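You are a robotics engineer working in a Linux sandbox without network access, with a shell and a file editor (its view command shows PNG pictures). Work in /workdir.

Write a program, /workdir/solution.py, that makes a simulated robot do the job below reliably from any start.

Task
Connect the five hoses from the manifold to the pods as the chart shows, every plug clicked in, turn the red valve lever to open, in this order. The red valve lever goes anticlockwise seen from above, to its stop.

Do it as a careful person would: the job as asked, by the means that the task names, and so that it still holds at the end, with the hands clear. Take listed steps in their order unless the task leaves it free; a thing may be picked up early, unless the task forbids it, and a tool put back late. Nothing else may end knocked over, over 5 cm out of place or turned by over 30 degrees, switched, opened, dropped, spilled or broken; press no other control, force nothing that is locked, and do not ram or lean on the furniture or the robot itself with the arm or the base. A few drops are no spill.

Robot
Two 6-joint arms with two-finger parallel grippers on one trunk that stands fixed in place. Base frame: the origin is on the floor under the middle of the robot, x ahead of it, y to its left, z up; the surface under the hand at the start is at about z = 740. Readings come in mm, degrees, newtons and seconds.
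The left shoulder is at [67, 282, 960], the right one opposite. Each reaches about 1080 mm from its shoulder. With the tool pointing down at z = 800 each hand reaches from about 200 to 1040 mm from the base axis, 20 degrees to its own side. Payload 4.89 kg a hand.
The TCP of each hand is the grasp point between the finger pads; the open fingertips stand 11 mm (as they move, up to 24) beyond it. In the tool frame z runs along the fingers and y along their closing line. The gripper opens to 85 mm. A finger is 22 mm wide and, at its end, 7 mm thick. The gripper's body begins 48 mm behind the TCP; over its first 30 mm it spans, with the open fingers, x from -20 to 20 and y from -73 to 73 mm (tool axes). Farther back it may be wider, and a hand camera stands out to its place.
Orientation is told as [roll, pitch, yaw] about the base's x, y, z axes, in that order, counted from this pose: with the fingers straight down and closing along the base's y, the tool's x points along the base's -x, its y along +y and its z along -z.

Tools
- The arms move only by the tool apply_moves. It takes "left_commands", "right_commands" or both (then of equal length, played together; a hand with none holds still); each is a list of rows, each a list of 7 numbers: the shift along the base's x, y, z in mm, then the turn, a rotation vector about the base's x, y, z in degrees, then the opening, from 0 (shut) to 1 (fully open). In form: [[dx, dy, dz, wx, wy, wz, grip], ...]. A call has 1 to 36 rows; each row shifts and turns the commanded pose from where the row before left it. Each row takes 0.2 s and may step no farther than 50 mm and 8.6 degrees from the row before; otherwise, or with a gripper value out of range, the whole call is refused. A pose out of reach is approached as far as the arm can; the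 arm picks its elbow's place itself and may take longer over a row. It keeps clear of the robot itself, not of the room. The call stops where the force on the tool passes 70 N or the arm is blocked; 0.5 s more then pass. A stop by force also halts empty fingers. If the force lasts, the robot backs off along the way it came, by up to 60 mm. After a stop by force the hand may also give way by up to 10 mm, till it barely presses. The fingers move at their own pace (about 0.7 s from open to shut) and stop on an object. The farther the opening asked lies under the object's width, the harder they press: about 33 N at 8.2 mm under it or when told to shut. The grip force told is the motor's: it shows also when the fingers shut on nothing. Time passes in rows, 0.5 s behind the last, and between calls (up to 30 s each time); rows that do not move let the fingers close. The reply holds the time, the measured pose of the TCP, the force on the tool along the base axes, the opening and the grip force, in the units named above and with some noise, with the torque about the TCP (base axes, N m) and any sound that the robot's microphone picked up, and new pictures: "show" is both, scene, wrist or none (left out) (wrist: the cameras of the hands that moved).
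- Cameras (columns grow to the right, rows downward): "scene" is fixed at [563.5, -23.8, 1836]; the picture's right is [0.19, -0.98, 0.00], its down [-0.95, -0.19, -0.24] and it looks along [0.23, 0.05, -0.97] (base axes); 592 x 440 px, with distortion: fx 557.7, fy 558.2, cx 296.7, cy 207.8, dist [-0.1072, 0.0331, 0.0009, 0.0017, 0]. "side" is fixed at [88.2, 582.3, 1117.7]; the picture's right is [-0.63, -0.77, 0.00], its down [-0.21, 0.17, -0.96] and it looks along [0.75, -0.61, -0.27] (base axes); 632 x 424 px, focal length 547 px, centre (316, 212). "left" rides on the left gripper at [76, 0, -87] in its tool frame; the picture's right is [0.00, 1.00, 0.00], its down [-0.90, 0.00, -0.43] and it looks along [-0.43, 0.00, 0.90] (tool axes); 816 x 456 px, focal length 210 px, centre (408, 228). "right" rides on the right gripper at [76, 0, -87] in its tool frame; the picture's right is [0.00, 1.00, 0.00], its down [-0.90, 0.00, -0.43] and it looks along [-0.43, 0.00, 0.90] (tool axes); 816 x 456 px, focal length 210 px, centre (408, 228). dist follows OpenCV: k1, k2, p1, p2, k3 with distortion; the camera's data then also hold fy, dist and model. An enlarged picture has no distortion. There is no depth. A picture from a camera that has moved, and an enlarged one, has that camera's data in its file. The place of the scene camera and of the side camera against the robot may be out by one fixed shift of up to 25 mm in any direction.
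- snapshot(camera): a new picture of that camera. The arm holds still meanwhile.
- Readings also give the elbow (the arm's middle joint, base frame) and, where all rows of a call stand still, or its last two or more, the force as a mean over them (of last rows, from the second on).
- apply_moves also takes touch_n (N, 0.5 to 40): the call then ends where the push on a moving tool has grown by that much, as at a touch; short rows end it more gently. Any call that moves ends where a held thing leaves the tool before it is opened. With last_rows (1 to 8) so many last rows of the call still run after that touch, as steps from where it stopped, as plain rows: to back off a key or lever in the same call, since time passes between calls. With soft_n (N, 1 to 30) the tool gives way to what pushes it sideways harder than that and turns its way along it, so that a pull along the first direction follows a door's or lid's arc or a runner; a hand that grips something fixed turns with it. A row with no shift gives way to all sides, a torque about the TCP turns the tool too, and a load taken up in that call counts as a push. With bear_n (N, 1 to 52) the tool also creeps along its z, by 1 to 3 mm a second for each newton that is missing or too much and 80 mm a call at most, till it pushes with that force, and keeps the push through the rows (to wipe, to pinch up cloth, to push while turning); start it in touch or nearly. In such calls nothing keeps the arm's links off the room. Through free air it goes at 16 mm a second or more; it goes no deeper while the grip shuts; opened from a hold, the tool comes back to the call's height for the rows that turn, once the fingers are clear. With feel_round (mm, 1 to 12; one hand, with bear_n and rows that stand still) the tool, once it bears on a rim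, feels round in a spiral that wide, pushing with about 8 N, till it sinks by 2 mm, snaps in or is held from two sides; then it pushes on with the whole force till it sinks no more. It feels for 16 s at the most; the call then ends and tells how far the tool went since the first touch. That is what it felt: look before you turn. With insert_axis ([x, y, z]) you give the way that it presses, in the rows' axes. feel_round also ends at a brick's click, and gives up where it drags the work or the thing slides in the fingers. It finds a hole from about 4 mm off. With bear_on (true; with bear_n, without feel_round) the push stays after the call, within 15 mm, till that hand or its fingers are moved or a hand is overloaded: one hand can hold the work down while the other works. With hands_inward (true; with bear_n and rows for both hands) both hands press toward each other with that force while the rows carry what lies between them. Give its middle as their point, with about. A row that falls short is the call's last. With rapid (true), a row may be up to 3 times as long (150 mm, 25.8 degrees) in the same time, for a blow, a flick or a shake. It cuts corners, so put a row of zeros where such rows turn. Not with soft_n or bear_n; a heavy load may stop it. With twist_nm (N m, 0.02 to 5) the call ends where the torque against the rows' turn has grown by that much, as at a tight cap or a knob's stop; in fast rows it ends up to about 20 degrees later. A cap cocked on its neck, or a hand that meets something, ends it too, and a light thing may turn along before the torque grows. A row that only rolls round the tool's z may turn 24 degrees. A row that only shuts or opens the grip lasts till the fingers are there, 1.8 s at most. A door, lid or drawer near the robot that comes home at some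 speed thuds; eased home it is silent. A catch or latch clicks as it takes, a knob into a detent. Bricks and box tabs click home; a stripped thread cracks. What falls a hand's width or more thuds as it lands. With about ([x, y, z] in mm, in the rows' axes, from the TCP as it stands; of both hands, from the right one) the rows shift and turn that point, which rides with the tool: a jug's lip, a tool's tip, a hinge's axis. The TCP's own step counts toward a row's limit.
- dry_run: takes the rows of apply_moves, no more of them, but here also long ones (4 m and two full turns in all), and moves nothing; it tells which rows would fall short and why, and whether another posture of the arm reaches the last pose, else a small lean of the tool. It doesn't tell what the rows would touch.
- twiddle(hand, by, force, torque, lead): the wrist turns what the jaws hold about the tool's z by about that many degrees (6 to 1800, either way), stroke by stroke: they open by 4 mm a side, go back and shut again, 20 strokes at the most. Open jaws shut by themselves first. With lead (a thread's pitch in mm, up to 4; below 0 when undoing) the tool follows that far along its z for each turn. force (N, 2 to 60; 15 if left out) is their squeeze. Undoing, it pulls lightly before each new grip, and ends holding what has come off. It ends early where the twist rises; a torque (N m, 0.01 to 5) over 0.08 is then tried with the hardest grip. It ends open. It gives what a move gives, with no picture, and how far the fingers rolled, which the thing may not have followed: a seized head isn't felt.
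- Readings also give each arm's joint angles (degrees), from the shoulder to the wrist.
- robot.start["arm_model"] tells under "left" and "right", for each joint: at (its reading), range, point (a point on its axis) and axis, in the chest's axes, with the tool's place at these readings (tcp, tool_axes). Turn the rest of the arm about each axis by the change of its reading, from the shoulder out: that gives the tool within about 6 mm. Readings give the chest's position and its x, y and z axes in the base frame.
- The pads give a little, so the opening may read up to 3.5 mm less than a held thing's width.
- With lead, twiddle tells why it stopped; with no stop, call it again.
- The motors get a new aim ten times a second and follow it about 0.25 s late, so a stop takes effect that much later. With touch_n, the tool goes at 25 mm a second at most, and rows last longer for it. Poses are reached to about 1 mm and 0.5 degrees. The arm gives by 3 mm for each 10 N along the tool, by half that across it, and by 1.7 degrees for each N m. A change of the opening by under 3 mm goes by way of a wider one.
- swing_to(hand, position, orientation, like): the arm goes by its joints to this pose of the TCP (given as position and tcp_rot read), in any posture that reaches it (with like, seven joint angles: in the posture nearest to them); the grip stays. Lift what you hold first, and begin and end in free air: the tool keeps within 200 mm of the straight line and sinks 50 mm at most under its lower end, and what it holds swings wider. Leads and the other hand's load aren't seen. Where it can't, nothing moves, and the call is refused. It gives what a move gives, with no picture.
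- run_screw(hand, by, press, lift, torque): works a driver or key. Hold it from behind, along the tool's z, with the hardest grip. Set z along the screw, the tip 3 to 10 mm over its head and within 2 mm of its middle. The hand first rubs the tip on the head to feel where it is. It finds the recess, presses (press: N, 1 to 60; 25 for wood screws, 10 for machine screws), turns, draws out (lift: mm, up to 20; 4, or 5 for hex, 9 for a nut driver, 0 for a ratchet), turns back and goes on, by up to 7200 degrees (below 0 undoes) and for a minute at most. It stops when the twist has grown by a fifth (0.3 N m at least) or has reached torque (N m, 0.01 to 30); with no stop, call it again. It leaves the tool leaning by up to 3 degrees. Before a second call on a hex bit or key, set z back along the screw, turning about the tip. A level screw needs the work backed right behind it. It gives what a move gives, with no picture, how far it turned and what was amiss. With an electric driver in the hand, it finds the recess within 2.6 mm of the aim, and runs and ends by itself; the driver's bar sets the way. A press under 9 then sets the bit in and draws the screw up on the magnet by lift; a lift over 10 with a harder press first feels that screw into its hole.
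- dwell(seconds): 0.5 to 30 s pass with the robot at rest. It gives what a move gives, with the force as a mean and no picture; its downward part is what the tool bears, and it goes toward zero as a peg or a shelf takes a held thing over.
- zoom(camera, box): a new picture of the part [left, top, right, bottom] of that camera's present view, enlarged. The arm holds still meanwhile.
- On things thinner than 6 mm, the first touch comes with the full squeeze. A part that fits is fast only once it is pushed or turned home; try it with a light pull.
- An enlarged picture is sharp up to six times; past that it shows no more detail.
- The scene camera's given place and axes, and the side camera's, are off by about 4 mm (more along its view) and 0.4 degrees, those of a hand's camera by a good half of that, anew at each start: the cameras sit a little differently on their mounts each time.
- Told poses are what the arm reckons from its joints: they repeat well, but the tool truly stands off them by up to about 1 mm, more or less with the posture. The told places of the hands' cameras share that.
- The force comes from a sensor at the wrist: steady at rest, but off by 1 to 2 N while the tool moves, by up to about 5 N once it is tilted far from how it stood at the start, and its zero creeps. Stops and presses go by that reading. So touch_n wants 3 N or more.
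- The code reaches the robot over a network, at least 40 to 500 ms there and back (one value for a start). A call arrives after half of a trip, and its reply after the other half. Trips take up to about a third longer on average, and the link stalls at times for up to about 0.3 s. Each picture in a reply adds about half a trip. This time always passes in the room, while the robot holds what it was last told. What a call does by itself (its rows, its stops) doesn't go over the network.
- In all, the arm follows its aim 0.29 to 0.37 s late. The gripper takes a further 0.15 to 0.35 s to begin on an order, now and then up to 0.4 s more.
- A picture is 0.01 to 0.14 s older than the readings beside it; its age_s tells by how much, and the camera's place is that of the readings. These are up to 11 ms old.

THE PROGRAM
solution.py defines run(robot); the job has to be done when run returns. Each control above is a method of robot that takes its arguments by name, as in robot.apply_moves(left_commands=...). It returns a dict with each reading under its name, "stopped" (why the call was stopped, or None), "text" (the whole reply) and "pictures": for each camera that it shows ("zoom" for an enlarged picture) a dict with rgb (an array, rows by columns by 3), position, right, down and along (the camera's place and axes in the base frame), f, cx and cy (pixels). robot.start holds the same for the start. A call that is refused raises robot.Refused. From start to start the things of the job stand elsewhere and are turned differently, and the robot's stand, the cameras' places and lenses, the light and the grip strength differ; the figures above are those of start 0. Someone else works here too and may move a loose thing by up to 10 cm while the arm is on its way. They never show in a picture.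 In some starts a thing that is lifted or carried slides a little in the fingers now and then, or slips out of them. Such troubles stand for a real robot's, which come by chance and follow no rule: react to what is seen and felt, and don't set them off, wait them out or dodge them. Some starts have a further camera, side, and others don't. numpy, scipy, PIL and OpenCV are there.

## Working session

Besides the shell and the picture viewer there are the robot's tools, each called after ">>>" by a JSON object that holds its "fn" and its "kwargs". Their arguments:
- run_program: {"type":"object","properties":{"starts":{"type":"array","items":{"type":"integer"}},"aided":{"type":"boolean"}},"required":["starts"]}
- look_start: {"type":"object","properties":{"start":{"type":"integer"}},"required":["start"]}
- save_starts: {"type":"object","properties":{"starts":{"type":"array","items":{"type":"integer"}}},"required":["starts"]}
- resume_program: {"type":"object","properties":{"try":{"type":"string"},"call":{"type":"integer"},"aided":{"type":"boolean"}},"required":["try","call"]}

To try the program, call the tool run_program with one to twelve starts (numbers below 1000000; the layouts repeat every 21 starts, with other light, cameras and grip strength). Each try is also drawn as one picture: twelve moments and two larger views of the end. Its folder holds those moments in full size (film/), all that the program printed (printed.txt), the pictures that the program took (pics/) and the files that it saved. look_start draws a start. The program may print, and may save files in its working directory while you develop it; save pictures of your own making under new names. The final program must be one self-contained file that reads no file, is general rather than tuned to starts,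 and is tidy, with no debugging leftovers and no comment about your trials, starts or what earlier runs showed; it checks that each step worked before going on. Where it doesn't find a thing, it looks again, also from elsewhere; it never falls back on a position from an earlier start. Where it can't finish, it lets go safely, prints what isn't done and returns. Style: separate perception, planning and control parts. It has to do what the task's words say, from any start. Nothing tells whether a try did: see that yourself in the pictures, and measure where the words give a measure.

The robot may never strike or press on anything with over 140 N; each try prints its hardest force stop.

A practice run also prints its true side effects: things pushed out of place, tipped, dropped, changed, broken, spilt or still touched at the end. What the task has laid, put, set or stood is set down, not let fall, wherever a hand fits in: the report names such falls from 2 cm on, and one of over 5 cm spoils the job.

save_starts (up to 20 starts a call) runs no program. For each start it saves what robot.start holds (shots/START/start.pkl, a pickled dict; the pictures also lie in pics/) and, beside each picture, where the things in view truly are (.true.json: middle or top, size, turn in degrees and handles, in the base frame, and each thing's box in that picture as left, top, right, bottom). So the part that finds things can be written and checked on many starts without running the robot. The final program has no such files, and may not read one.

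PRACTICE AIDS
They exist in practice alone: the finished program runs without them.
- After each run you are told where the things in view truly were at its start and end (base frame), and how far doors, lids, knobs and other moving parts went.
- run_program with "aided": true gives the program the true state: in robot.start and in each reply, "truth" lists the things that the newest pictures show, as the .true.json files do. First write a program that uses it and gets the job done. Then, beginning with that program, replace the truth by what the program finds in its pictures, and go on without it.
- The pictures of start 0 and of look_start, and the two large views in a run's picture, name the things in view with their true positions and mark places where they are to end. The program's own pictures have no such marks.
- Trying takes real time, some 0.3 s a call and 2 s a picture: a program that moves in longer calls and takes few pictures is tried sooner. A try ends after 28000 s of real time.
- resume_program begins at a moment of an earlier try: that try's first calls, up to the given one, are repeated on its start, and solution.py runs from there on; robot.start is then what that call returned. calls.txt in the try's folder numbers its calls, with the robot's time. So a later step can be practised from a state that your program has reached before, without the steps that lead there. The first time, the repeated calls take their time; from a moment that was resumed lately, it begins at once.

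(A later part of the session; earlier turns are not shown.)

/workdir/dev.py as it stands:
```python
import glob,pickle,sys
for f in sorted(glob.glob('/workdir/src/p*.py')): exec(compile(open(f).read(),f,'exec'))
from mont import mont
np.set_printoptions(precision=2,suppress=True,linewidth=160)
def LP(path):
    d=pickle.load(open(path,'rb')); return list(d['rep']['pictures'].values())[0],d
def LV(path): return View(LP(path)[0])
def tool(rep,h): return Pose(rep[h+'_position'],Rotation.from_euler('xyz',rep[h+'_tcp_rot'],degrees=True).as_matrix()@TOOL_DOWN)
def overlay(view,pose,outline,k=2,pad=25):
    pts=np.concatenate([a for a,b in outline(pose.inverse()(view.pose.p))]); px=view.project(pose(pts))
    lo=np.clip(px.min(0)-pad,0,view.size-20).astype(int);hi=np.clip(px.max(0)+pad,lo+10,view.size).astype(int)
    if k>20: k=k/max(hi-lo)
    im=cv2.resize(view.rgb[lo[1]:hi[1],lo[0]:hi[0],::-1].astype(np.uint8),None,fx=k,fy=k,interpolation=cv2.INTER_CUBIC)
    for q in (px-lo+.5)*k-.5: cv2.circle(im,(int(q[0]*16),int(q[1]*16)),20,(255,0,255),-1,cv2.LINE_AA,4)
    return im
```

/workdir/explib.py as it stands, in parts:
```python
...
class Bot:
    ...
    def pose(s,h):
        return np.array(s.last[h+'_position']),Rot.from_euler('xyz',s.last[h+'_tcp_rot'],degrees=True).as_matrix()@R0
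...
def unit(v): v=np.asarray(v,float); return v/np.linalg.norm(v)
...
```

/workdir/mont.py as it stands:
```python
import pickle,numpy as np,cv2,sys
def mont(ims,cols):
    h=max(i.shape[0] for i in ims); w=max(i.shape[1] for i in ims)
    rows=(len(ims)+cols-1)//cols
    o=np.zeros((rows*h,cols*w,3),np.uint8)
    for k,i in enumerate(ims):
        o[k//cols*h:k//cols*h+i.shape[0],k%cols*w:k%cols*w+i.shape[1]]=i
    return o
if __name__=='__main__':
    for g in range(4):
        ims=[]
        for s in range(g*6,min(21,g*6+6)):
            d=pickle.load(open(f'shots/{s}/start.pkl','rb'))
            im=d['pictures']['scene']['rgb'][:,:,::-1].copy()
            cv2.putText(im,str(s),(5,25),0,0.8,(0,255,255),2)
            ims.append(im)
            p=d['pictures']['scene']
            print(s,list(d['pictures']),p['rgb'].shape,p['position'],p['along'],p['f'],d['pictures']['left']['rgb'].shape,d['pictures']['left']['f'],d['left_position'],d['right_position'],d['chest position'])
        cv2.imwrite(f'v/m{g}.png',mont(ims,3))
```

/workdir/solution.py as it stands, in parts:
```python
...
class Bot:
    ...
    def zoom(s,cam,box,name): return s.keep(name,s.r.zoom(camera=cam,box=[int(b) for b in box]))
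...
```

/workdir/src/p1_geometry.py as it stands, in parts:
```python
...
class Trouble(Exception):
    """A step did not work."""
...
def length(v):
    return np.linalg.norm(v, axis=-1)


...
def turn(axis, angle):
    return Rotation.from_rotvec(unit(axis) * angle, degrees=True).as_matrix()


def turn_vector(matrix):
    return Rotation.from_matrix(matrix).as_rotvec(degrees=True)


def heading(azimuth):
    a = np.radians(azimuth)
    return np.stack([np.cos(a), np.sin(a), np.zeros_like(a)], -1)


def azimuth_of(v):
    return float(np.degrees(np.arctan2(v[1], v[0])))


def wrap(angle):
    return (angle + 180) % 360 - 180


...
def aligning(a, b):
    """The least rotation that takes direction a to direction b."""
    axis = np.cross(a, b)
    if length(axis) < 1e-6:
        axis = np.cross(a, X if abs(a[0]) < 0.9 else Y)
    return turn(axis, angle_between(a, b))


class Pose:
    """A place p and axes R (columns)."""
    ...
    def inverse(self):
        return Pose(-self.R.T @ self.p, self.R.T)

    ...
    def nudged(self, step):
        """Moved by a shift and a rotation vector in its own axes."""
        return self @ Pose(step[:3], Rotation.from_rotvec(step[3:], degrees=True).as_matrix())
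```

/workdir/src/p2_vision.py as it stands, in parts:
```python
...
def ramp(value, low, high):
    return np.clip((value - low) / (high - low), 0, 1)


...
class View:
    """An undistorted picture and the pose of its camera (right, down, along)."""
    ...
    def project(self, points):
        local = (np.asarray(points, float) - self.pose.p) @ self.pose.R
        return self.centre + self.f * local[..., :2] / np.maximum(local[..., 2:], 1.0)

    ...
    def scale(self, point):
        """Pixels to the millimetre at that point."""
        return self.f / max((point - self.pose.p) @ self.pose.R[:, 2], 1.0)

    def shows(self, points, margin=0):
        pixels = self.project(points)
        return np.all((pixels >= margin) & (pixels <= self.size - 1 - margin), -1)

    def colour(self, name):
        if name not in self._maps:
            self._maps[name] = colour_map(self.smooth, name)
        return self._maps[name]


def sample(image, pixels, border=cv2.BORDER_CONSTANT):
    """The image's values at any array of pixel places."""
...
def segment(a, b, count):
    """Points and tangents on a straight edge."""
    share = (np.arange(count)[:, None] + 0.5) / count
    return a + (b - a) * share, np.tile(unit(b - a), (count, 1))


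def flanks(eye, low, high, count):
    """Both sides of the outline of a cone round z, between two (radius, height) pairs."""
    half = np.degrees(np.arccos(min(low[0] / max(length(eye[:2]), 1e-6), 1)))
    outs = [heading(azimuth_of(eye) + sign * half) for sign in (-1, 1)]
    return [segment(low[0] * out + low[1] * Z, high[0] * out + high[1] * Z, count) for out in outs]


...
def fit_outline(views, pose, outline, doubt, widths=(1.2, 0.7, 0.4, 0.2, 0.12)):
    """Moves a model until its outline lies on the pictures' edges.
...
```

View /workdir/v/s.png

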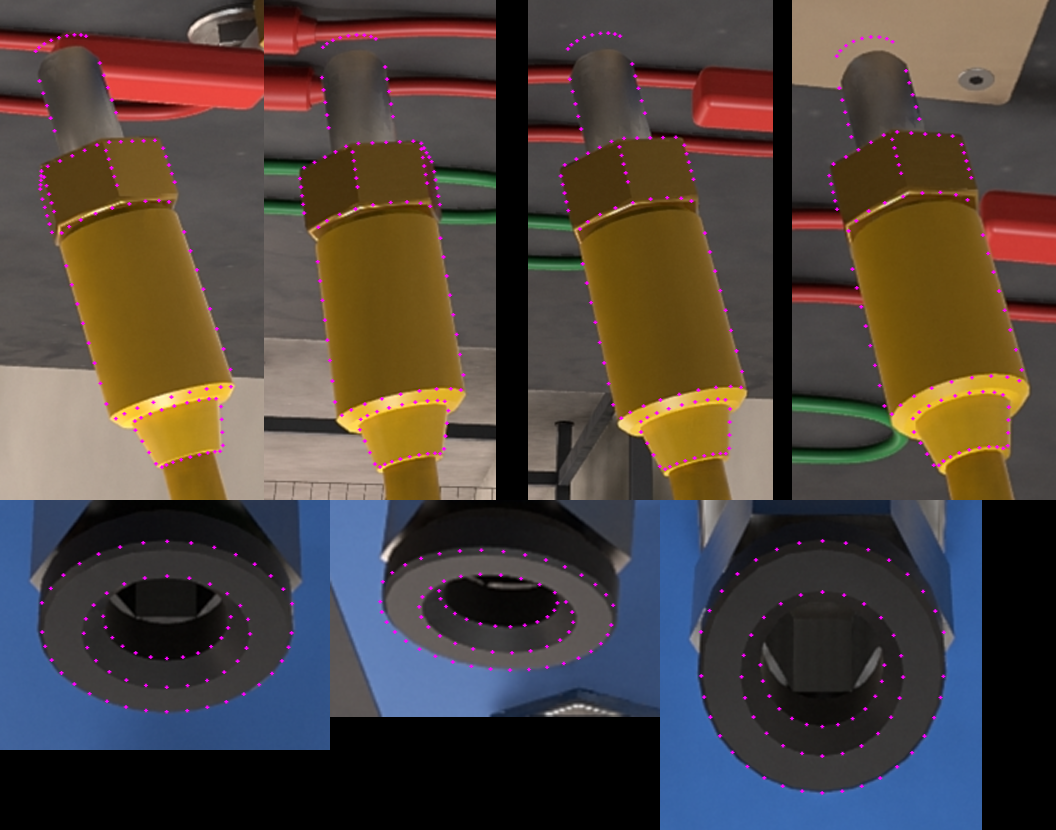

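```bash
cd /workdir; cat > t3.py <<'E'
from dev import *
def mk(D):
  def outline(eye):
    az=azimuth_of(eye); front=az+np.linspace(-65,65,9)
    o=flanks(eye,(D['rp'],3),(D['rp'],D['h0']-5),5)+flanks(eye,(D['rs'],D['h1']+2),(D['rs'],D['s1']-1),8)
    o+=[rim(D['tip'],D['t0'],front[2:-2]),rim(D['rs'],D['s1'],front),rim(D['rs'],D['h1'],front),rim(D['r3'],D['s2'],front),rim(D['r4'],D['s3'],front)]
    o+=flanks(eye,(D['r3'],D['s2']),(D['r4'],D['s3']),4)
    c=heading(np.arange(7)*60.)*D['rc']
    vis=[(eye-c[i])@(c[i]+c[i+1])>0 for i in range(6)]
    for i in range(6):
        if vis[i]: o.append(segment(c[i]+D['h0']*Z,c[i+1]+D['h0']*Z,5));o.append(segment(c[i]+D['ht']*Z,c[i+1]+D['ht']*Z,5))
        if vis[i] or vis[i-1]: o.append(segment(c[i]+(D['h0']+.5)*Z,c[i]+(D['h1']-1.5)*Z,5))
    return o
  return outline
D=dict(rp=4,tip=2.6,t0=0,h0=14.2,ht=21.5,h1=22,rc=8.6,rs=7,s1=43,s2=44,r3=5,r4=3.5,s3=49)
vs=[LV(f'runs/006_start0/a{i}.pkl') for i in range(5)]+[LV(f'runs/005_start0/a{i}.pkl') for i in (1,3,4)]
Ps=[];dbt=[4,4,4,8,8,15]
for i,v in enumerate(vs):
    up=unit([.22,0,1]) if i<5 else unit([.08,-.04,1]); c=np.array([778.7,-9.5,887] if i<5 else [699,85.5,942]);best=None
    for roll in range(0,60,10):
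        P=Pose(c-22*up,aligning(Z,up)@turn(Z,roll))
        r=fit_outline([v],P,mk(D),dbt,(1.2,.7,.4,.2,.12))
        if best is None or r[1]>best[1]:best=r
    Ps.append(best[0])
for w,st in((.3,.2),(.2,.1),(.15,.1),(.12,.05),(.12,.05)):
    for k in D:
        if k in('rs','s1'): continue
        res=[]
        for d in (0,-st,st,-2*st,2*st):
            E=dict(D);E[k]+=d; r=[fit_outline([v],P,mk(E),dbt,(w,)) for v,P in zip(vs,Ps)]; res.append((np.mean([x[1] for x in r]),d,[x[0] for x in r]))
        s,d,Ps=max(res,key=lambda t:t[0]); D[k]=round(D[k]+d,2)
    print(D,s)
for P in Ps: print(P([0,0,22]),P.R[:,2])
A=0;b=0
for v,P in zip(vs[:5],Ps):
    r=unit(P([0,0,22])-v.pose.p);M=np.eye(3)-np.outer(r,r);A=A+M;b=b+M@v.pose.p
print('tri',np.linalg.solve(A,b))
cv2.imwrite('v/s.png',mont([overlay(v,P,mk(D),500) for v,P in list(zip(vs,Ps))[3:]],5))
E
time python3 t3.py
```

```text
{'rp': 4, 'tip': 3.0, 't0': -0.4, 'h0': 14.2, 'ht': 21.9, 'h1': 21.6, 'rc': 8.4, 'rs': 7, 's1': 43, 's2': 44, 'r3': 4.8, 'r4': 3.5, 's3': 49.2} 0.8085039071190291
{'rp': 3.9, 'tip': 3.0, 't0': -0.4, 'h0': 14.3, 'ht': 21.9, 'h1': 21.7, 'rc': 8.4, 'rs': 7, 's1': 43, 's2': 44, 'r3': 4.8, 'r4': 3.4, 's3': 49.1} 0.7699465732134478
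{'rp': 3.9, 'tip': 2.8, 't0': -0.4, 'h0': 14.3, 'ht': 21.9, 'h1': 21.7, 'rc': 8.4, 'rs': 7, 's1': 43, 's2': 44, 'r3': 4.9, 'r4': 3.3, 's3': 49.1} 0.7343685782428647
{'rp': 3.9, 'tip': 2.8, 't0': -0.4, 'h0': 14.35, 'ht': 21.9, 'h1': 21.7, 'rc': 8.4, 'rs': 7, 's1': 43, 's2': 44, 'r3': 4.9, 'r4': 3.35, 's3': 49.1} 0.6979085241870815
{'rp': 3.9, 'tip': 2.7, 't0': -0.35, 'h0': 14.35, 'ht': 21.9, 'h1': 21.75, 'rc': 8.4, 'rs': 7, 's1': 43, 's2': 44, 'r3': 4.9, 'r4': 3.35, 's3': 49.1} 0.6999509274250328
[778.68  -8.21 887.04] [0.21 0.05 0.98]
[778.21  -8.64 887.05] [0.21 0.04 0.98]
[778.71  -8.01 887.68] [0.22 0.05 0.97]
[778.6   -8.76 887.53] [0.21 0.04 0.98]
[778.59  -7.07 888.42] [0.21 0.05 0.98]
[699.6   83.62 941.8 ] [0.06 0.03 1.  ]
[698.97  84.52 941.87] [0.06 0.04 1.  ]
[700.81  83.3  941.78] [0.04 0.05 1.  ]
tri [778.88  -9.99 886.78]
real	0m6.599s
user	0m6.268s
sys	0m0.237s
```

```bash
cd /workdir; cat > src/p3_parts.py <<'E'

# ======================================================================================
# Perception: plugs and sockets
# ======================================================================================
# A plug's frame has its origin at the tip of the pin and z towards the hose. A socket's place is
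# the middle of the top of its black collar.

PIN_LENGTH, NUT_TOP, SLEEVE_TOP = 14.5, 22.0, 43.3
SLEEVE_MIDDLE = 32.0
SLEEVE_RADIUS, HOSE_RADIUS = 7.03, 3.0
COLLAR_RADIUS, MOUTH_RADIUS, COLLAR_HEIGHT = 8.75, 5.7, 50.0


def plug_outline(eye):
    front = azimuth_of(eye) + np.linspace(-65, 65, 9)
    boot = (4.92, 44.3), (3.37, 49.4)
    parts = (flanks(eye, (3.92, 3), (3.92, 9), 5) + flanks(eye, *boot, 4)
             + flanks(eye, (SLEEVE_RADIUS, NUT_TOP + 2), (SLEEVE_RADIUS, SLEEVE_TOP - 1), 8))
    parts += [rim(2.7, -0.2, front[2:-2]), rim(SLEEVE_RADIUS, NUT_TOP, front),
              rim(SLEEVE_RADIUS, SLEEVE_TOP, front), rim(*boot[0], front), rim(*boot[1], front)]
    corners = 8.45 * heading(np.arange(7) * 60.0)
    facing = [(eye - corners[i]) @ (corners[i] + corners[i + 1]) > 0 for i in range(6)]
    for i in range(6):
        if facing[i]:
            parts += [segment(corners[i] + z * Z, corners[i + 1] + z * Z, 5) for z in (PIN_LENGTH, NUT_TOP)]
        if facing[i] or facing[i - 1]:
            parts.append(segment(corners[i] + (PIN_LENGTH + 0.5) * Z, corners[i] + (NUT_TOP - 1.5) * Z, 5))
    return parts


def collar_outline(eye):
    near = azimuth_of(eye)
    return [rim(COLLAR_RADIUS, 0, near + np.arange(0, 360, 10.0)),
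            rim(MOUTH_RADIUS, 0.15, near + np.arange(0, 360, 15.0)),
            rim(4.4, -1.35, near + np.arange(90, 271, 15.0))]


def plug_likeness(views, colour, nuts, axes):
    """For many guesses (middle of the nut, axis): how much the pictures look like such a plug."""
    total = np.ones(len(nuts))
    for view in views:
        side = unit(np.cross(axes, view.pose.p - nuts))
        frame = np.stack([np.cross(side, axes), side, axes], 1)

        def read(image, points):
            return sample(image, view.project(nuts[:, None] + np.array(points, float) @ frame))

        on_sleeve = [(f, s, z) for z in (7, 14, 22) for f, s in ((4.5, -5.3), (7, 0), (4.5, 5.3))]
        pairs = [((0, 4.5 * s, z), (0, 10.5 * s, z)) for z in (4, 12, 21) for s in (-1, 1)]
        pairs += [((0, 0, 37), (0, 6.5 * s, 37)) for s in (-1, 1)]
        inside, outside = (read(view.smooth, points) for points in zip(*pairs))
        nut = read(view.colour("brass"), [(5.5, -5.5, 0), (8, 0, -2.3), (8, 0, 2.3), (5.5, 5.5, 0)]).mean(1)
        pin = 1 - read(view.colour("brass"), [(4, 0, -14), (8, 0, -6)]).mean(1)
        sleeve = read(view.colour(colour), on_sleeve).mean(1)
        hose = read(view.colour(colour), [(0, 0, 33), (0, 0, 41)]).mean(1)
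        contrast = ramp(length(inside - outside), 5, 45).mean(1)
        total *= nut * sleeve * (0.3 + 0.7 * pin) * (0.5 + 0.5 * hose) * (0.2 + 0.8 * contrast)
    return total ** (1 / len(views))


def directions_round(axis, spread, step=13.0):
    """Directions about a step apart within a cone."""
    count = int(41253 / step ** 2)
    index = np.arange(count)
    height = 1 - 2 * index / count
    every = heading(index * 137.508) * np.sqrt(1 - height ** 2)[:, None] + height[:, None] * Z
    return every[height >= np.cos(np.radians(spread))] @ aligning(Z, axis).T


def search_plugs(views, colour, places, axes, wander=np.eye(3), most=2):
    """The plugs of a colour that the views show near any of the places: a list of (pose, likeness)."""
    for view in views:
        size = max(1, int(5 * view.scale(places.mean(0))))
        places = places[sample(cv2.blur(view.colour("brass"), (size, size)), view.project(places)) > 0.55]
        if not len(places):
            return []
    rng = np.random.default_rng(0)
    places = rng.permutation(places)[:120000 // len(axes)]
    axes, nuts = np.tile(axes, (len(places), 1)), np.repeat(places, len(axes), 0)
    nuts = nuts + 2 * axes
    scores, found = plug_likeness(views, colour, nuts, axes), []
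    for _ in range(most + 2):
        best = scores.argmax()
        if scores[best] < 0.1:
            break
        nut, axis = nuts[best], axes[best]
        for spread in (2.0, 1.5, 1.0, 0.7):
            tried = nut + rng.normal(0, spread, (300, 3)) @ wander, unit(axis + rng.normal(0, spread / 20, (300, 3)))
            likeness = plug_likeness(views, colour, *tried)
            top = np.argsort(-likeness)[:20]
            nut, axis = tried[0][top].mean(0), unit(tried[1][top].mean(0))
        scores[(length(nuts - nuts[best]) < 9) | (length(nuts - nut - 8 * axis) < 13)] = 0
        pose = Pose(nut - axis * (PIN_LENGTH + NUT_TOP) / 2, aligning(Z, axis))
        found.append((pose, float(likeness[top].mean())))
    kept = []
    for pose, likeness in sorted(found, key=lambda item: -item[1]):
        if likeness > 0.3 and all(length(pose(25 * Z) - other(25 * Z)) > 12 for other, _ in kept):
            kept.append((pose, likeness))
    return kept[:most]


def find_plugs(views, colour, middle, reach=140, spread=50):
    """Plugs of a colour within reach of a place, from two or more views."""
    steps = np.arange(-reach, reach + 1, 3.0)
    places = middle + np.stack(np.meshgrid(steps, steps, steps), -1).reshape(-1, 3)
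    return search_plugs(views, colour, places[places[:, 2] > TABLE_Z], directions_round(Z, spread))


def measure_plug(view, colour, guess, reach=12):
    """A plug's exact pose from one close view, or None."""
    axes = aligning(Z, unit(guess(25 * Z) - view.pose.p))
    steps = np.arange(-reach, reach + 0.1, 1.5)
    places = guess(16 * Z) + np.stack(np.meshgrid(steps, steps, [0]), -1).reshape(-1, 3) @ axes.T
    leans = np.array([turn(axes[:, 2], a) @ guess.R[:, 2] for a in (-12, -6, 0, 6, 12)])
    rough = search_plugs([view], colour, places, leans, (axes * [1, 1, 0]).T, 1)
    if not rough:
        return None
    rough = rough[0][0]
    sideways = unit(np.cross(axes[:, 2], rough.R[:, 2]))
    axis = unit(guess.R[:, 2] - sideways * (guess.R[:, 2] @ sideways))
    doubt, fits = (4, 4, 4, 10, 10, 15), []
    for lean, roll in itertools.product((0, -10, 10), range(0, 60, 15)):
        R = turn(sideways, lean) @ aligning(Z, axis) @ turn(Z, roll)
        fits.append(fit_outline([view], Pose(rough(18 * Z) - R[:, 2] * 18, R), plug_outline, doubt, (1.2, 0.7, 0.35)))
    fits.sort(key=lambda fit: -fit[1])
    pose, support = max((fit_outline([view], pose, plug_outline, doubt, (0.25, 0.15, 0.12)) for pose, _ in fits[:3]),
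                        key=lambda fit: fit[1])
    debug("measure_plug", support=support, pose=pose, guess=guess)
    return pose if support > 0.33 else None


class Plan:
    """A level grid onto which views are redrawn as if seen from straight above."""

    def __init__(self, middle, half_x, half_y, step):
        self.step, self.corner = step, np.asarray(middle, float) - [half_x, half_y, 0]
        cells = np.indices((int(2 * half_x / step) + 1, int(2 * half_y / step) + 1))
        self.points = self.place(np.moveaxis(cells, 0, -1))

    def place(self, cells):
        return self.corner + np.asarray(cells, float) @ np.eye(3)[:2] * self.step

    def draw(self, view, image):
        return sample(image, view.project(self.points))

    def read(self, image, points):
        return sample(image.astype(np.float32), ((points - self.corner) / self.step)[..., 1::-1])


def collar_likeness(view, plan):
    """For each cell of the plan: how much a dark ring of the collar's size seems to lie round it."""
    image = cv2.GaussianBlur(plan.draw(view, view.rgb), (0, 0), 0.25 / plan.step)
    slopes = [s / plan.step for s in np.gradient(image, axis=(0, 1))]
    brightest, seen = image.max(-1), view.shows(plan.points)
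    dark = (ramp(brightest, 125, 75) * ramp(brightest - image.min(-1), 45, 20) * seen).astype(np.float32)
    ring, outer, inner = np.zeros((3, *dark.shape))
    ways = heading(np.arange(0, 360, 15.0))[:, :2]
    for way in ways:
        def at(field_, radius):
            return ndimage.shift(field_, np.round(-way * radius / plan.step), order=0)

        edge = length(slopes[0] * way[0] + slopes[1] * way[1])
        skew = length(slopes[0] * way[1] - slopes[1] * way[0])
        edge = edge ** 2 / (edge ** 2 + 6 * skew ** 2 + 100)
        ring += at(dark, (COLLAR_RADIUS + MOUTH_RADIUS) / 2) / len(ways)
        outer += at(edge, COLLAR_RADIUS) / len(ways)
        inner += at(edge, MOUTH_RADIUS - 0.5) / len(ways)
    return ring ** 3 * (0.7 * outer + 0.3 * inner)


def sight_collar(view, guess, reach, depth_doubt=0.01):
    """Where one view shows the collar that should be near the guess, or None."""
    if not view.shows(guess, 10 * view.scale(guess)):
        return None
    plan = Plan(guess, reach + 10, reach + 10, 0.4)
    likeness = collar_likeness(view, plan) * (length(plan.points - guess) <= reach)
    if likeness.max() < 0.25:
        return None
    start = Pose(plan.points[np.unravel_index(likeness.argmax(), likeness.shape)])
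    pose, support = fit_outline([view], start, collar_outline, (2, 2, depth_doubt, 0.01, 0.01, 0.01), (0.4, 0.25, 0.15))
    debug("sight_collar", likeness=likeness.max(), support=support, off=pose.p - guess)
    return pose.p if support > 0.25 else None


def adjust_bundle(sightings, sockets, firmness):
    """Fits a hand camera's mounting error and the sockets' places to sightings (view, index, pixel)."""
    def misses(x):
        correction, places = Pose().nudged(x[:6]), sockets + x[6:].reshape(-1, 3)
        out = []
        for view, index, pixel in sightings:
            local = (view.told @ correction).inverse()(places[index])
            out.append((local[:2] - (pixel - view.centre) / view.f * local[2]) / 0.3)
        return np.concatenate([*out, x[:3] / 3.0, x[3:6] / 0.3, x[6:] * firmness])

    fit = least_squares(misses, np.zeros(6 + sockets.size), loss="soft_l1")
    spread = 0.3 * float(np.median(np.abs(fit.fun[:2 * len(sightings)])))
    return Pose().nudged(fit.x[:6]), sockets + fit.x[6:].reshape(-1, 3), spread

E
cat >> dev.py <<'E'
VERB=[True]
def fmt(v):
    if isinstance(v,Pose): return '%s^%s'%(np.round(v.p,1),np.round(v.R[:,2],2))
    if isinstance(v,(float,np.floating)): return '%.2f'%v
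    if isinstance(v,np.ndarray): return str(np.round(v,2))
    if isinstance(v,(list,tuple)): return '['+', '.join(fmt(x) for x in v)+']'
    if isinstance(v,dict): return '{'+', '.join(f'{k}:{fmt(x)}' for k,x in v.items())+'}'
    return str(v)
def debug(tag,**kw):
    if VERB[0]: print('  #',tag,' '.join(f'{k}={fmt(v)}' for k,v in kw.items()))
E
cat > t4.py <<'E'
from dev import *
import time
S=np.array([[900,104-52*i,791] for i in range(5)]+[[728,130,791],[788,65,791],[728,0,791],[788,-65,791],[728,-130,791]],float)
VERB[0]=False
sg={}
for n in 'd0 d1 d2 b0 b1 b2 b3 b4 b5 c0 c1'.split():
    v=LV(f'runs/006_start0/{n}.pkl'); sg[n]=[]
    for i,s in enumerate(S):
        p=sight_collar(v,s,10)
        if p is not None: sg[n].append((v,i,v.project(p)))
    print(n,[i for _,i,_ in sg[n]],[i for i in range(10) if v.shows(S[i],10*v.scale(S[i]))])
for names in (['d0','d1','d2'],list(sg)):
    c,P,sp=adjust_bundle(sum((sg[n] for n in names),[]),S,.02); print(c.p,turn_vector(c.R),sp); print(P.T)
    for n in sg:
        o=[]
        for v,i,px in sg[n]:
            l=(v.told@c).inverse()(P[i]); o.append(l[:2]-(px-v.centre)/v.f*l[2])
        if o: print(n,np.mean(o,0),np.std(o,0),end='; ')
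    print()
VERB[0]=True
vs=[LV(f'runs/006_start0/a{i}.pkl') for i in (1,2)]
t=time.time();r=find_plugs(vs,'yellow',np.array([760,0,900.]));print(fmt(r),time.time()-t)
t=time.time();measure_plug(LV('runs/006_start0/a3.pkl'),'yellow',r[0][0]);print(time.time()-t)
E
python3 t4.py
```

```text
d0 [0, 1, 2, 3, 4, 6, 8] [0, 1, 2, 3, 4, 6, 8]
d1 [1, 2, 3, 4, 6, 7, 8, 9] [1, 2, 3, 4, 6, 7, 8, 9]
d2 [0, 1, 2, 3, 4, 5, 6, 7, 8, 9] [0, 1, 2, 3, 4, 5, 6, 7, 8, 9]
b0 [6] [6]
b1 [6] [6]
b2 [0] [0]
b3 [0] [0]
b4 [0] [0, 1]
b5 [0] [0]
c0 [6] [6]
c1 [6] [6]
[ 0.59 -1.28  2.08] [ 0.01 -0.18 -0.04] 0.0830089047324023
[[ 900.93  900.37  900.39  900.12  900.55  725.99  789.62  726.03  789.66  727.43]
 [ 104.11   51.66   -0.86  -52.99 -105.6   125.96   63.67   -1.74  -64.99 -129.17]
 [ 784.99  785.4   785.37  785.74  785.54  787.34  784.06  780.89  784.41  784.65]]
d0 [ 0.14 -0.05] [0.13 0.25]; d1 [ 0.01 -0.03] [0.16 0.23]; d2 [-0.24  0.02] [0.54 0.08]; b0 [ 0.26 -1.08] [0. 0.]; b1 [ 0.82 -1.  ] [0. 0.]; b2 [ 0.54 -1.37] [0. 0.]; b3 [ 0.87 -2.55] [0. 0.]; b4 [ 1.02 -0.73] [0. 0.]; b5 [ 0.84 -1.63] [0. 0.]; c0 [ 0.34 -1.54] [0. 0.]; c1 [ 0.12 -1.18] [0. 0.]; 
[ 0.38 -3.01  3.02] [-0.26 -0.14 -0.03] 0.11522541154570831
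[[ 899.99  899.86  899.86  899.63  900.07  726.4   789.68  726.41  789.74  727.8 ]
 [ 103.31   51.42   -0.8   -52.67 -105.    125.12   63.24   -1.79  -64.65 -128.33]
 [ 785.86  785.64  785.63  786.03  785.92  786.95  784.53  780.76  784.45  784.92]]
d0 [ 0.19 -0.  ] [0.14 0.24]; d1 [ 0.   -0.01] [0.18 0.33]; d2 [-0.25  0.08] [0.53 0.1 ]; b0 [-0.05 -0.07] [0. 0.]; b1 [0.18 0.18] [0. 0.]; b2 [-0.11 -0.36] [0. 0.]; b3 [ 0.04 -0.45] [0. 0.]; b4 [0.04 1.32] [0. 0.]; b5 [ 0.01 -0.02] [0. 0.]; c0 [ 0.03 -0.23] [0. 0.]; c1 [-0.21 -0.4 ] [0. 0.]; 
[[[770.    7.3 867. ]^[ 0.31 -0.54  0.78], 1.00], [[780.8 -30.9 863.3]^[0.04 0.39 0.92], 0.80]] 0.49755287170410156
  # measure_plug support=0.40 pose=[771.    0.  866.6]^[ 0.31 -0.29  0.91] guess=[770.    7.3 867. ]^[ 0.31 -0.54  0.78]
0.131242036819458
```

```bash
cd /workdir; cat > src/p5_arm.py <<'E'

# ======================================================================================
# Planning: the arms, what is in their way, and routes
# ======================================================================================

FULL_OPENING = 85.0
FINGERTIP = 24.0


class Arm:
    """One arm's kinematics, and its shape as a set of spheres."""

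    def __init__(self, hand, model, chest):
        points, axes = np.array(model["point"]), np.array(model["axis"])
        self.side = SIDE[hand]
        self.base = points[0] + chest
        self.upper = length(np.cross(points[3] - points[1], axes[1]))
        self.fore = length(np.cross(points[4] - points[3], axes[1]))
        self.offset = abs((points[5] - points[0]) @ axes[1])
        self.link = abs((points[6] - points[5]) @ axes[5])
        self.tool = abs((model["tcp"] - points[5]) @ axes[6])
        self.limits = np.delete(np.array(model["range"]), 2, 0)
        self.limits[2, 0], self.limits[4] = 12, (10, 170)

    def posture(self, pose):
        """The joint angles and the places of the joints for a pose of the tool, or None."""
        wrist = pose(-self.tool * Z)
        reach = wrist - self.base
        if length(reach[:2]) < 2 * self.offset:
            return None
        swing = azimuth_of(reach) + self.side * np.degrees(np.arcsin(self.offset / length(reach[:2])))
        out, across = heading(swing), heading(swing + 90)
        pointing = pose.R[:, 2]
        pitch = np.arctan2(-pointing @ out, -pointing[2])
        link = out * np.cos(pitch) - Z * np.sin(pitch)
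        far, high = (reach - self.link * link) @ out, reach[2] - self.link * link[2]
        cosine = (far ** 2 + high ** 2 - self.upper ** 2 - self.fore ** 2) / (2 * self.upper * self.fore)
        if abs(cosine) > 1:
            return None
        bend = np.arccos(cosine)
        lift = np.arctan2(far, high) - np.arctan2(self.fore * np.sin(bend), self.upper + self.fore * cosine)
        roll = -self.side * np.arctan2(np.cross(-link, pose.R[:, 0]) @ pointing, -link @ pose.R[:, 0])
        angles = np.append(-self.side * swing, np.degrees(
            [lift, bend, lift + bend - pitch, np.arccos(np.clip(-self.side * pointing @ across, -1, 1)), roll]))
        if np.any(angles < self.limits[:, 0] + 4) or np.any(angles > self.limits[:, 1] - 4):
            return None
        inward = -self.side * self.offset * across
        elbow = self.base + self.upper * (out * np.sin(lift) + Z * np.cos(lift))
        knee = wrist - self.link * link
        return angles, np.array([self.base + inward, elbow + inward, elbow, knee - inward, knee, wrist])

    def strain(self, pose):
        """Near 0 for an easy pose, 1 and more near the arm's limits, infinite beyond them."""
        posture = self.posture(pose)
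        if posture is None:
            return np.inf
        room = np.minimum(posture[0] - self.limits[:, 0], self.limits[:, 1] - posture[0])
        return float(np.sum(np.exp(-(room - 4) / 12)))

    def spheres(self, pose, opening):
        """Rows of x, y, z and radius; None where the pose is out of reach."""
        posture = self.posture(pose)
        if posture is None:
            return None
        joints, hand = posture[1], hand_spheres(opening)
        links = np.concatenate([segment(a, b, n)[0] for a, b, n in zip(joints, joints[1:], (5, 1, 6, 1, 1))])
        return np.vstack([np.c_[pose(hand[:, :3]), hand[:, 3]], np.c_[joints, np.full(len(joints), 68)],
                          np.c_[links, np.full(len(links), 56)]])


def hand_spheres(opening):
    """The gripper and its camera in the tool frame: rows of x, y, z and radius."""
    half = opening / 2
    finger = [(x, half + 4, z, 5.5) for x in (-6, 6) for z in (18, 9, 0, -9)]
    finger += [(0, half + 13, -20, 13), (0, half / 2 + 30, -36, 18), (0, half / 4 + 44, -58, 18), (0, 18, -64, 21)]
    body = [(0, 0, z, 40) for z in (-110, -140, -170, -200)] + [(82, 0, -99, 22), (55, 0, -115, 12)]
    return np.array(finger + [(x, -y, z, r) for x, y, z, r in finger] + body, float)


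def gap(a, b):
    """The least distance between two sets of spheres."""
    return float(np.min(length(a[:, None, :3] - b[:, :3]) - a[:, None, 3] - b[:, 3]))


@dataclass
class Box:
    pose: Pose
    low: tuple
    high: tuple

    def distance(self, points):
        local = self.pose.inverse()(points)
        beyond = np.maximum(np.array(self.low) - local, local - np.array(self.high))
        return length(np.maximum(beyond, 0)) + np.minimum(beyond.max(-1), 0)

    def corners(self):
        return self.pose(list(itertools.product(*zip(self.low, self.high))))


@dataclass
class Room:
    """The arms and what they have to keep off: solid things and the hoses that are connected."""
    arms: dict
    solids: list = field(default_factory=list)
    arches: list = field(default_factory=list)

    def clearance(self, poses, openings, moving=None):
        """The least gap between the arms, and between the moving arms and anything solid."""
        shapes = {hand: self.arms[hand].spheres(pose, openings[hand]) for hand, pose in poses.items()}
        moving = moving or list(poses)
        if any(shapes[hand] is None for hand in moving):
            return -np.inf
        known = [shape for shape in shapes.values() if shape is not None]
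        gaps = [gap(*known) - 8] if len(known) == 2 else []
        for shape in (shapes[hand] for hand in moving):
            gaps.append(np.min(shape[:, 2] - shape[:, 3]) - TABLE_Z)
            gaps += [np.min(box.distance(shape[:, :3]) - shape[:, 3]) for box in self.solids]
        return float(min(gaps))

    def hose_clearance(self, hand, pose, opening):
        shape = self.arms[hand].spheres(pose, opening)
        if shape is None or not self.arches:
            return np.inf
        return gap(shape, np.vstack(self.arches))


def leaning(azimuth, lean):
    """Tool axes with the wrist leaning towards the azimuth and the camera on the underside."""
    return turn(Z, azimuth - 180) @ turn(Y, -lean) @ TOOL_DOWN


def tilt_and_yaw(R):
    tilt = aligning(-Z, R[:, 2])
    return np.append(turn_vector(tilt), azimuth_of(-(tilt.T @ R)[:, 0]))


def between(a, b, share):
    """A tool pose part of the way from a to b; a long roll never passes the wrist's blind side."""
    first, last = tilt_and_yaw(a.R), tilt_and_yaw(b.R)
    if abs(wrap(last[3] - first[3])) < 45:
        last[3] = first[3] + wrap(last[3] - first[3])
    now = first + (last - first) * share
    tilt = Rotation.from_rotvec(now[:3], degrees=True).as_matrix()
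    return Pose(a.p + (b.p - a.p) * share, tilt @ turn(Z, now[3]) @ TOOL_DOWN)


def extent(a, b):
    """How far the tool goes and turns from a to b."""
    steps = [between(a, b, share).R for share in np.linspace(0, 1, 5)]
    return length(b.p - a.p), 4 * max(length(turn_vector(r @ q.T)) for q, r in zip(steps, steps[1:]))


def way_is_free(room, stops, openings, moving, margin):
    for here, there in zip(stops, stops[1:]):
        far, turned = np.max([extent(here[hand], there[hand]) for hand in moving], 0)
        for share in np.linspace(0, 1, int(max(far / 25, turned / 8)) + 2)[1:]:
            poses = {hand: between(here[hand], there[hand], share) for hand in HANDS}
            if room.clearance(poses, openings, moving) < margin[0]:
                return False
            if any(room.hose_clearance(hand, poses[hand], openings[hand]) < margin[1] for hand in moving):
                return False
    return True


def plan_route(room, now, goals, openings):
    """Stops (a pose for each hand) that lead to the goals without touching anything."""
    end, moving = {**now, **goals}, list(goals)
    if room.clearance(end, openings, moving) < -5:
        raise Trouble("a pose is out of reach or blocked")
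    margin = (min(12, max(room.clearance(now, openings, moving), -20) - 2, room.clearance(end, openings, moving) - 2),
              min(20, *(room.hose_clearance(h, at[h], openings[h]) - 3 for h in moving for at in (now, end))))

    def via(poses, height, back):
        return {hand: Pose([pose.p[0] - back, pose.p[1] + back * SIDE[hand], max(pose.p[2], height)], pose.R)
                if hand in goals else pose for hand, pose in poses.items()}

    top = max(poses[hand].p[2] for hand in moving for poses in (now, end))
    routes = [[end]]
    for height, back in itertools.product((top, TABLE_Z + 280, TABLE_Z + 380), (0, 70, 140)):
        first, last = via(now, height, back), via(end, height, back)
        routes += [[first, end], [last, end], [first, last, end]]
    for stops in routes:
        if way_is_free(room, [now] + stops, openings, moving, margin):
            return [{hand: stop[hand] for hand in moving} for stop in stops]
    raise Trouble("no free way to a pose")

E
cat > src/p7_control.py <<'E'

# ======================================================================================
# Control: moves, grips and pictures
# ======================================================================================


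class Rig:
    """The robot's controls, with its latest readings."""

    def __init__(self, robot):
        start = robot.start
        self.robot, self.reading, self.sounds = robot, start, []
        self.room = Room({h: Arm(h, start["arm_model"][h], np.array(start["chest position"])) for h in HANDS})
        self.grip = {hand: 1.0 for hand in HANDS}
        self.lens = {hand: View(start["pictures"][hand]) for hand in HANDS}
        self.mount = {hand: self.pose(hand).inverse() @ self.lens[hand].told for hand in HANDS}
        self.correction = {hand: Pose() for hand in HANDS}

    def pose(self, hand):
        R = Rotation.from_euler("xyz", self.reading[hand + "_tcp_rot"], degrees=True).as_matrix()
        return Pose(self.reading[hand + "_position"], R @ TOOL_DOWN)

    def poses(self):
        return {hand: self.pose(hand) for hand in HANDS}

    def width(self, hand):
        return float(self.reading[hand + "_width"])

    def openings(self):
        return {hand: max(self.width(hand), self.grip[hand] * FULL_OPENING) for hand in HANDS}

    def force(self, hand):
        return np.array(self.reading[hand + "_contact_force"], float)

    def camera(self, hand):
        """The camera's pose in the tool frame."""
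        return self.mount[hand] @ self.correction[hand]

    def _take(self, reply):
        self.reading = reply
        self.sounds += [line for line in reply["text"].lower().splitlines() if "sound" in line or "heard" in line]
        return reply["stopped"]

    def play(self, steps, **options):
        """Plays rows of six figures for each hand; returns why the call was stopped, or None."""
        rows = {hand + "_commands": [[*map(float, step), float(self.grip[hand])] for step in own]
                for hand, own in steps.items()}
        return self._take(self.robot.apply_moves(**rows, **options))

    def wait(self, seconds):
        self._take(self.robot.dwell(seconds=seconds))

    def open_to(self, hand, opening):
        self.grip[hand] = opening / FULL_OPENING
        self.play({hand: np.zeros((2, 6))})

    def shift(self, hand, shift, rows, rest=0, **options):
        """A straight move at an even pace."""
        steps = [np.append(np.asarray(shift, float) / rows, np.zeros(3))] * rows + [np.zeros(6)] * rest
        return self.play({hand: steps}, **options)

    def glide(self, goals, pace=1.0, **options):
        """A straight move that starts and ends gently, so that what hangs does not swing."""
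        starts = self.poses()
        far, turned = np.max([extent(starts[hand], goal) for hand, goal in goals.items()], 0)
        needed = int(max(far / 45, turned / 8) * np.pi / 2) + 1
        if needed > 35:
            halfway = {hand: between(starts[hand], goal, 0.5) for hand, goal in goals.items()}
            return self.glide(halfway, pace, **options) or self.glide(goals, pace, **options)
        count = min(35, int(max(needed, np.sqrt(max(far, 3 * turned)) / 2) / pace) + 1)
        shares = (1 - np.cos(np.linspace(0, np.pi, count + 1))) / 2
        steps = {}
        for hand, goal in goals.items():
            way = [between(starts[hand], goal, share) for share in shares]
            steps[hand] = [np.append(b.p - a.p, turn_vector(b.R @ a.R.T)) for a, b in zip(way, way[1:])] + [np.zeros(6)]
        return self.play(steps, **options)

    def travel(self, goals, pace=1.0):
        """Goes to the goals by a free route."""
        for stop in plan_route(self.room, self.poses(), goals, self.openings()):
            stopped = self.glide(stop, pace)
            if stopped or any(length(self.pose(hand).p - pose.p) > 8 for hand, pose in stop.items()):
                raise Trouble(f"a move fell short ({stopped})")

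    def look(self, hand, point, zoom):
        """An enlarged picture from the hand's camera, as nearly centred on the point as it can be."""
        lens = self.lens[hand]
        local = (self.pose(hand) @ self.camera(hand)).inverse()(point)
        size = np.round(lens.size / zoom)
        corner = np.round(np.clip(lens.centre + lens.f * local[:2] / max(local[2], 1) - size / 2, 0, lens.size - size))
        reply = self.robot.zoom(camera=hand, box=[int(v) for v in (*corner, *(corner + size))])
        return View(reply["pictures"]["zoom"], self.correction[hand])

E
cat > src/dbg.py <<'E'

# ---- development wrapper ----
import pickle as _pk, time as _tm, traceback as _tb
def fmt(v):
    if isinstance(v,Pose): return '%s^%s'%(np.round(v.p,1),np.round(v.R[:,2],2))
    if isinstance(v,(float,np.floating)): return '%.2f'%v
    if isinstance(v,np.ndarray): return str(np.round(v,2))
    if isinstance(v,(list,tuple)): return '['+', '.join(fmt(x) for x in v)+']'
    if isinstance(v,dict): return '{'+', '.join(f'{k}:{fmt(x)}' for k,x in v.items())+'}'
    return str(v)
np.set_printoptions(suppress=True,linewidth=200)
def _log(s):
    with open('log.txt','a') as f: f.write(s+'\n')
def debug(tag,**kw): _log('  # %s %s'%(tag,' '.join(f'{k}={fmt(v)}' for k,v in kw.items())))
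_N=[0]
def stash(name,obj): _pk.dump(obj,open('%s_%03d.pkl'%(name,_N[0]),'wb'))
class _Proxy:
    def __init__(s,r): s._r=r; s.start=r.start; s.Refused=r.Refused
    def __getattr__(s,name):
        def call(**kw):
            rep=getattr(s._r,name)(**kw); _N[0]+=1
            if name in('zoom','snapshot'):
                p=dict(list(rep['pictures'].values())[0]); p['rgb']=cv2.imencode('.png',p['rgb'])[1]
                _pk.dump(dict(pic=p,cam=kw['camera'],truth=rep.get('truth')),open('v%03d.pkl'%_N[0],'wb'))
                _log('%d %s %s'%(_N[0],name,kw))
            else:
                hs=[h for h in HANDS if h+'_commands' in kw] or HANDS
                extra=[l for l in rep['text'].splitlines() if not l.startswith(('left_','right_','chest','time','truth'))]
                _log('%d t%.1f %s %s %s %s'%(_N[0],rep['time'],name[:5],{k:(len(v) if 'comm' in k else v) for k,v in kw.items()},' | '.join('%s %s %s F%s w%s/%s'%(h[0].upper(),rep[h+'_position'],rep[h+'_tcp_rot'],rep[h+'_contact_force'],rep[h+'_width'],rep[h+'_grasp_force']) for h in hs),' ; '.join(extra)[:260]))
            return rep
        return call
_run=run
def run(robot):
    t=_tm.time()
    try: _run(_Proxy(robot))
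    finally: print('real %.0f s cpu %.0f s'%(_tm.time()-t,_tm.process_time()))
E
cat > build.py <<'E'
import sys,glob,re
# build.py [final] [extra files...]
args=sys.argv[1:]; final=args[:1]==['final']
src=''.join(open(f).read() for f in sorted(glob.glob('/workdir/src/p*.py')))
if final:
    src=''.join(l for l in src.splitlines(True) if not re.match(r'\s*(debug|stash)\(',l)).rstrip()+'\n'
else:
    for a in args: src+='\n'+open(a).read()
    src+=open('/workdir/src/dbg.py').read()
compile(src,'solution.py','exec'); open('/workdir/solution.py','w').write(src)
E
cat >> dev.py <<'E'
def RV(run,n,corr=None):
    d=pickle.load(open(glob.glob(f'/workdir/runs/{int(run):03d}_*')[0]+'/v%03d.pkl'%n,'rb')); p=d['pic']; p['rgb']=cv2.imdecode(p['rgb'],1)
    v=View(p,corr[d['cam']] if corr else None); v.truth=d['truth']; v.cam=d['cam']; return v
def VN(run): return sorted(int(f.split('/v')[-1][:-4]) for f in glob.glob(f'/workdir/runs/{int(run):03d}_*/v*.pkl'))
def bgr(v,t=None,k=1):
    im=np.ascontiguousarray((v.rgb if isinstance(v,View) else v)[:,:,::-1]).clip(0,255).astype(np.uint8)
    if k!=1: im=cv2.resize(im,None,fx=k,fy=k,interpolation=cv2.INTER_AREA)
    if t is not None: cv2.putText(im,str(t),(4,16),0,.55,(0,255,255),1)
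    return im
def save(ims,cols): cv2.imwrite('/workdir/v/s.png',mont(ims,cols))
E
cat > x1.py <<'E'
def run(robot):
    rig=Rig(robot)
    y0=[t for t in robot.start['truth'] if 'lever' in t['name']][0]['pivot'][1]+170
    def cam_at(h,p,az,lean):
        R=leaning(az,lean); return Pose(np.array(p,float)-R@rig.camera(h).p,R)
    def up(h): return (rig.pose(h)@rig.camera(h))([0,-100,100])
    rig.travel({h:cam_at(h,[760,y0+SIDE[h]*340,1150],180,0) for h in HANDS})
    for h in HANDS: rig.look(h,up(h),1.8)
    h='left' if y0>=0 else 'right'
    rig.travel({OTHER[h]:Pose([520,-SIDE[h]*430,1100],TOOL_DOWN)})
    rig.travel({h:cam_at(h,[780,0,1200],180,5)}); rig.look(h,up(h),1.8)
    rig.travel({h:cam_at(h,[790,y0,1090],180,5)}); rig.look(h,up(h),1.8)
    rig.travel({h:cam_at(h,[720,y0,1090],180,48)}); rig.look(h,up(h),1.7)
E
python3 build.py x1.py; python3 - <<'E'
from dev import *
d=pickle.load(open('shots/0/start.pkl','rb'))
for h in HANDS:
    a=Arm(h,d['arm_model'][h],np.array(d['chest position'])); print(a.posture(tool(d,h))[0],d[h+'_joint angles'])
    l=LP('runs/005_start0/b1.pkl')[1]['last']; print(a.posture(tool(l,h))[0],l[h+'_joint angles'],a.posture(tool(l,h))[1][2],l[h+'_elbow'])
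E
```

```text
[-2.72  8.51 90.34 98.95 90.   -2.82] [-2.8, 8.5, 0.0, 90.3, 98.9, 90.0, -2.8]
[ -14.19   11.87  117.14  182.17   25.4  -124.08] [-14.2, 11.9, 0.0, 117.1, 182.2, 25.4, -124.1] [ 144.74  441.43 1375.89] [146.1, 435.0, 1375.9]
[  4.94   6.3   95.28 101.58  90.     5.04] [5.0, 6.3, 0.0, 95.3, 101.6, 90.0, 5.0]
[ 17.7   42.26  63.83 105.89  53.91 -86.64] [17.7, 42.3, 0.0, 63.8, 105.8, 53.9, -86.7] [ 332.25 -333.09 1274.51] [329.9, -325.8, 1274.0]
```

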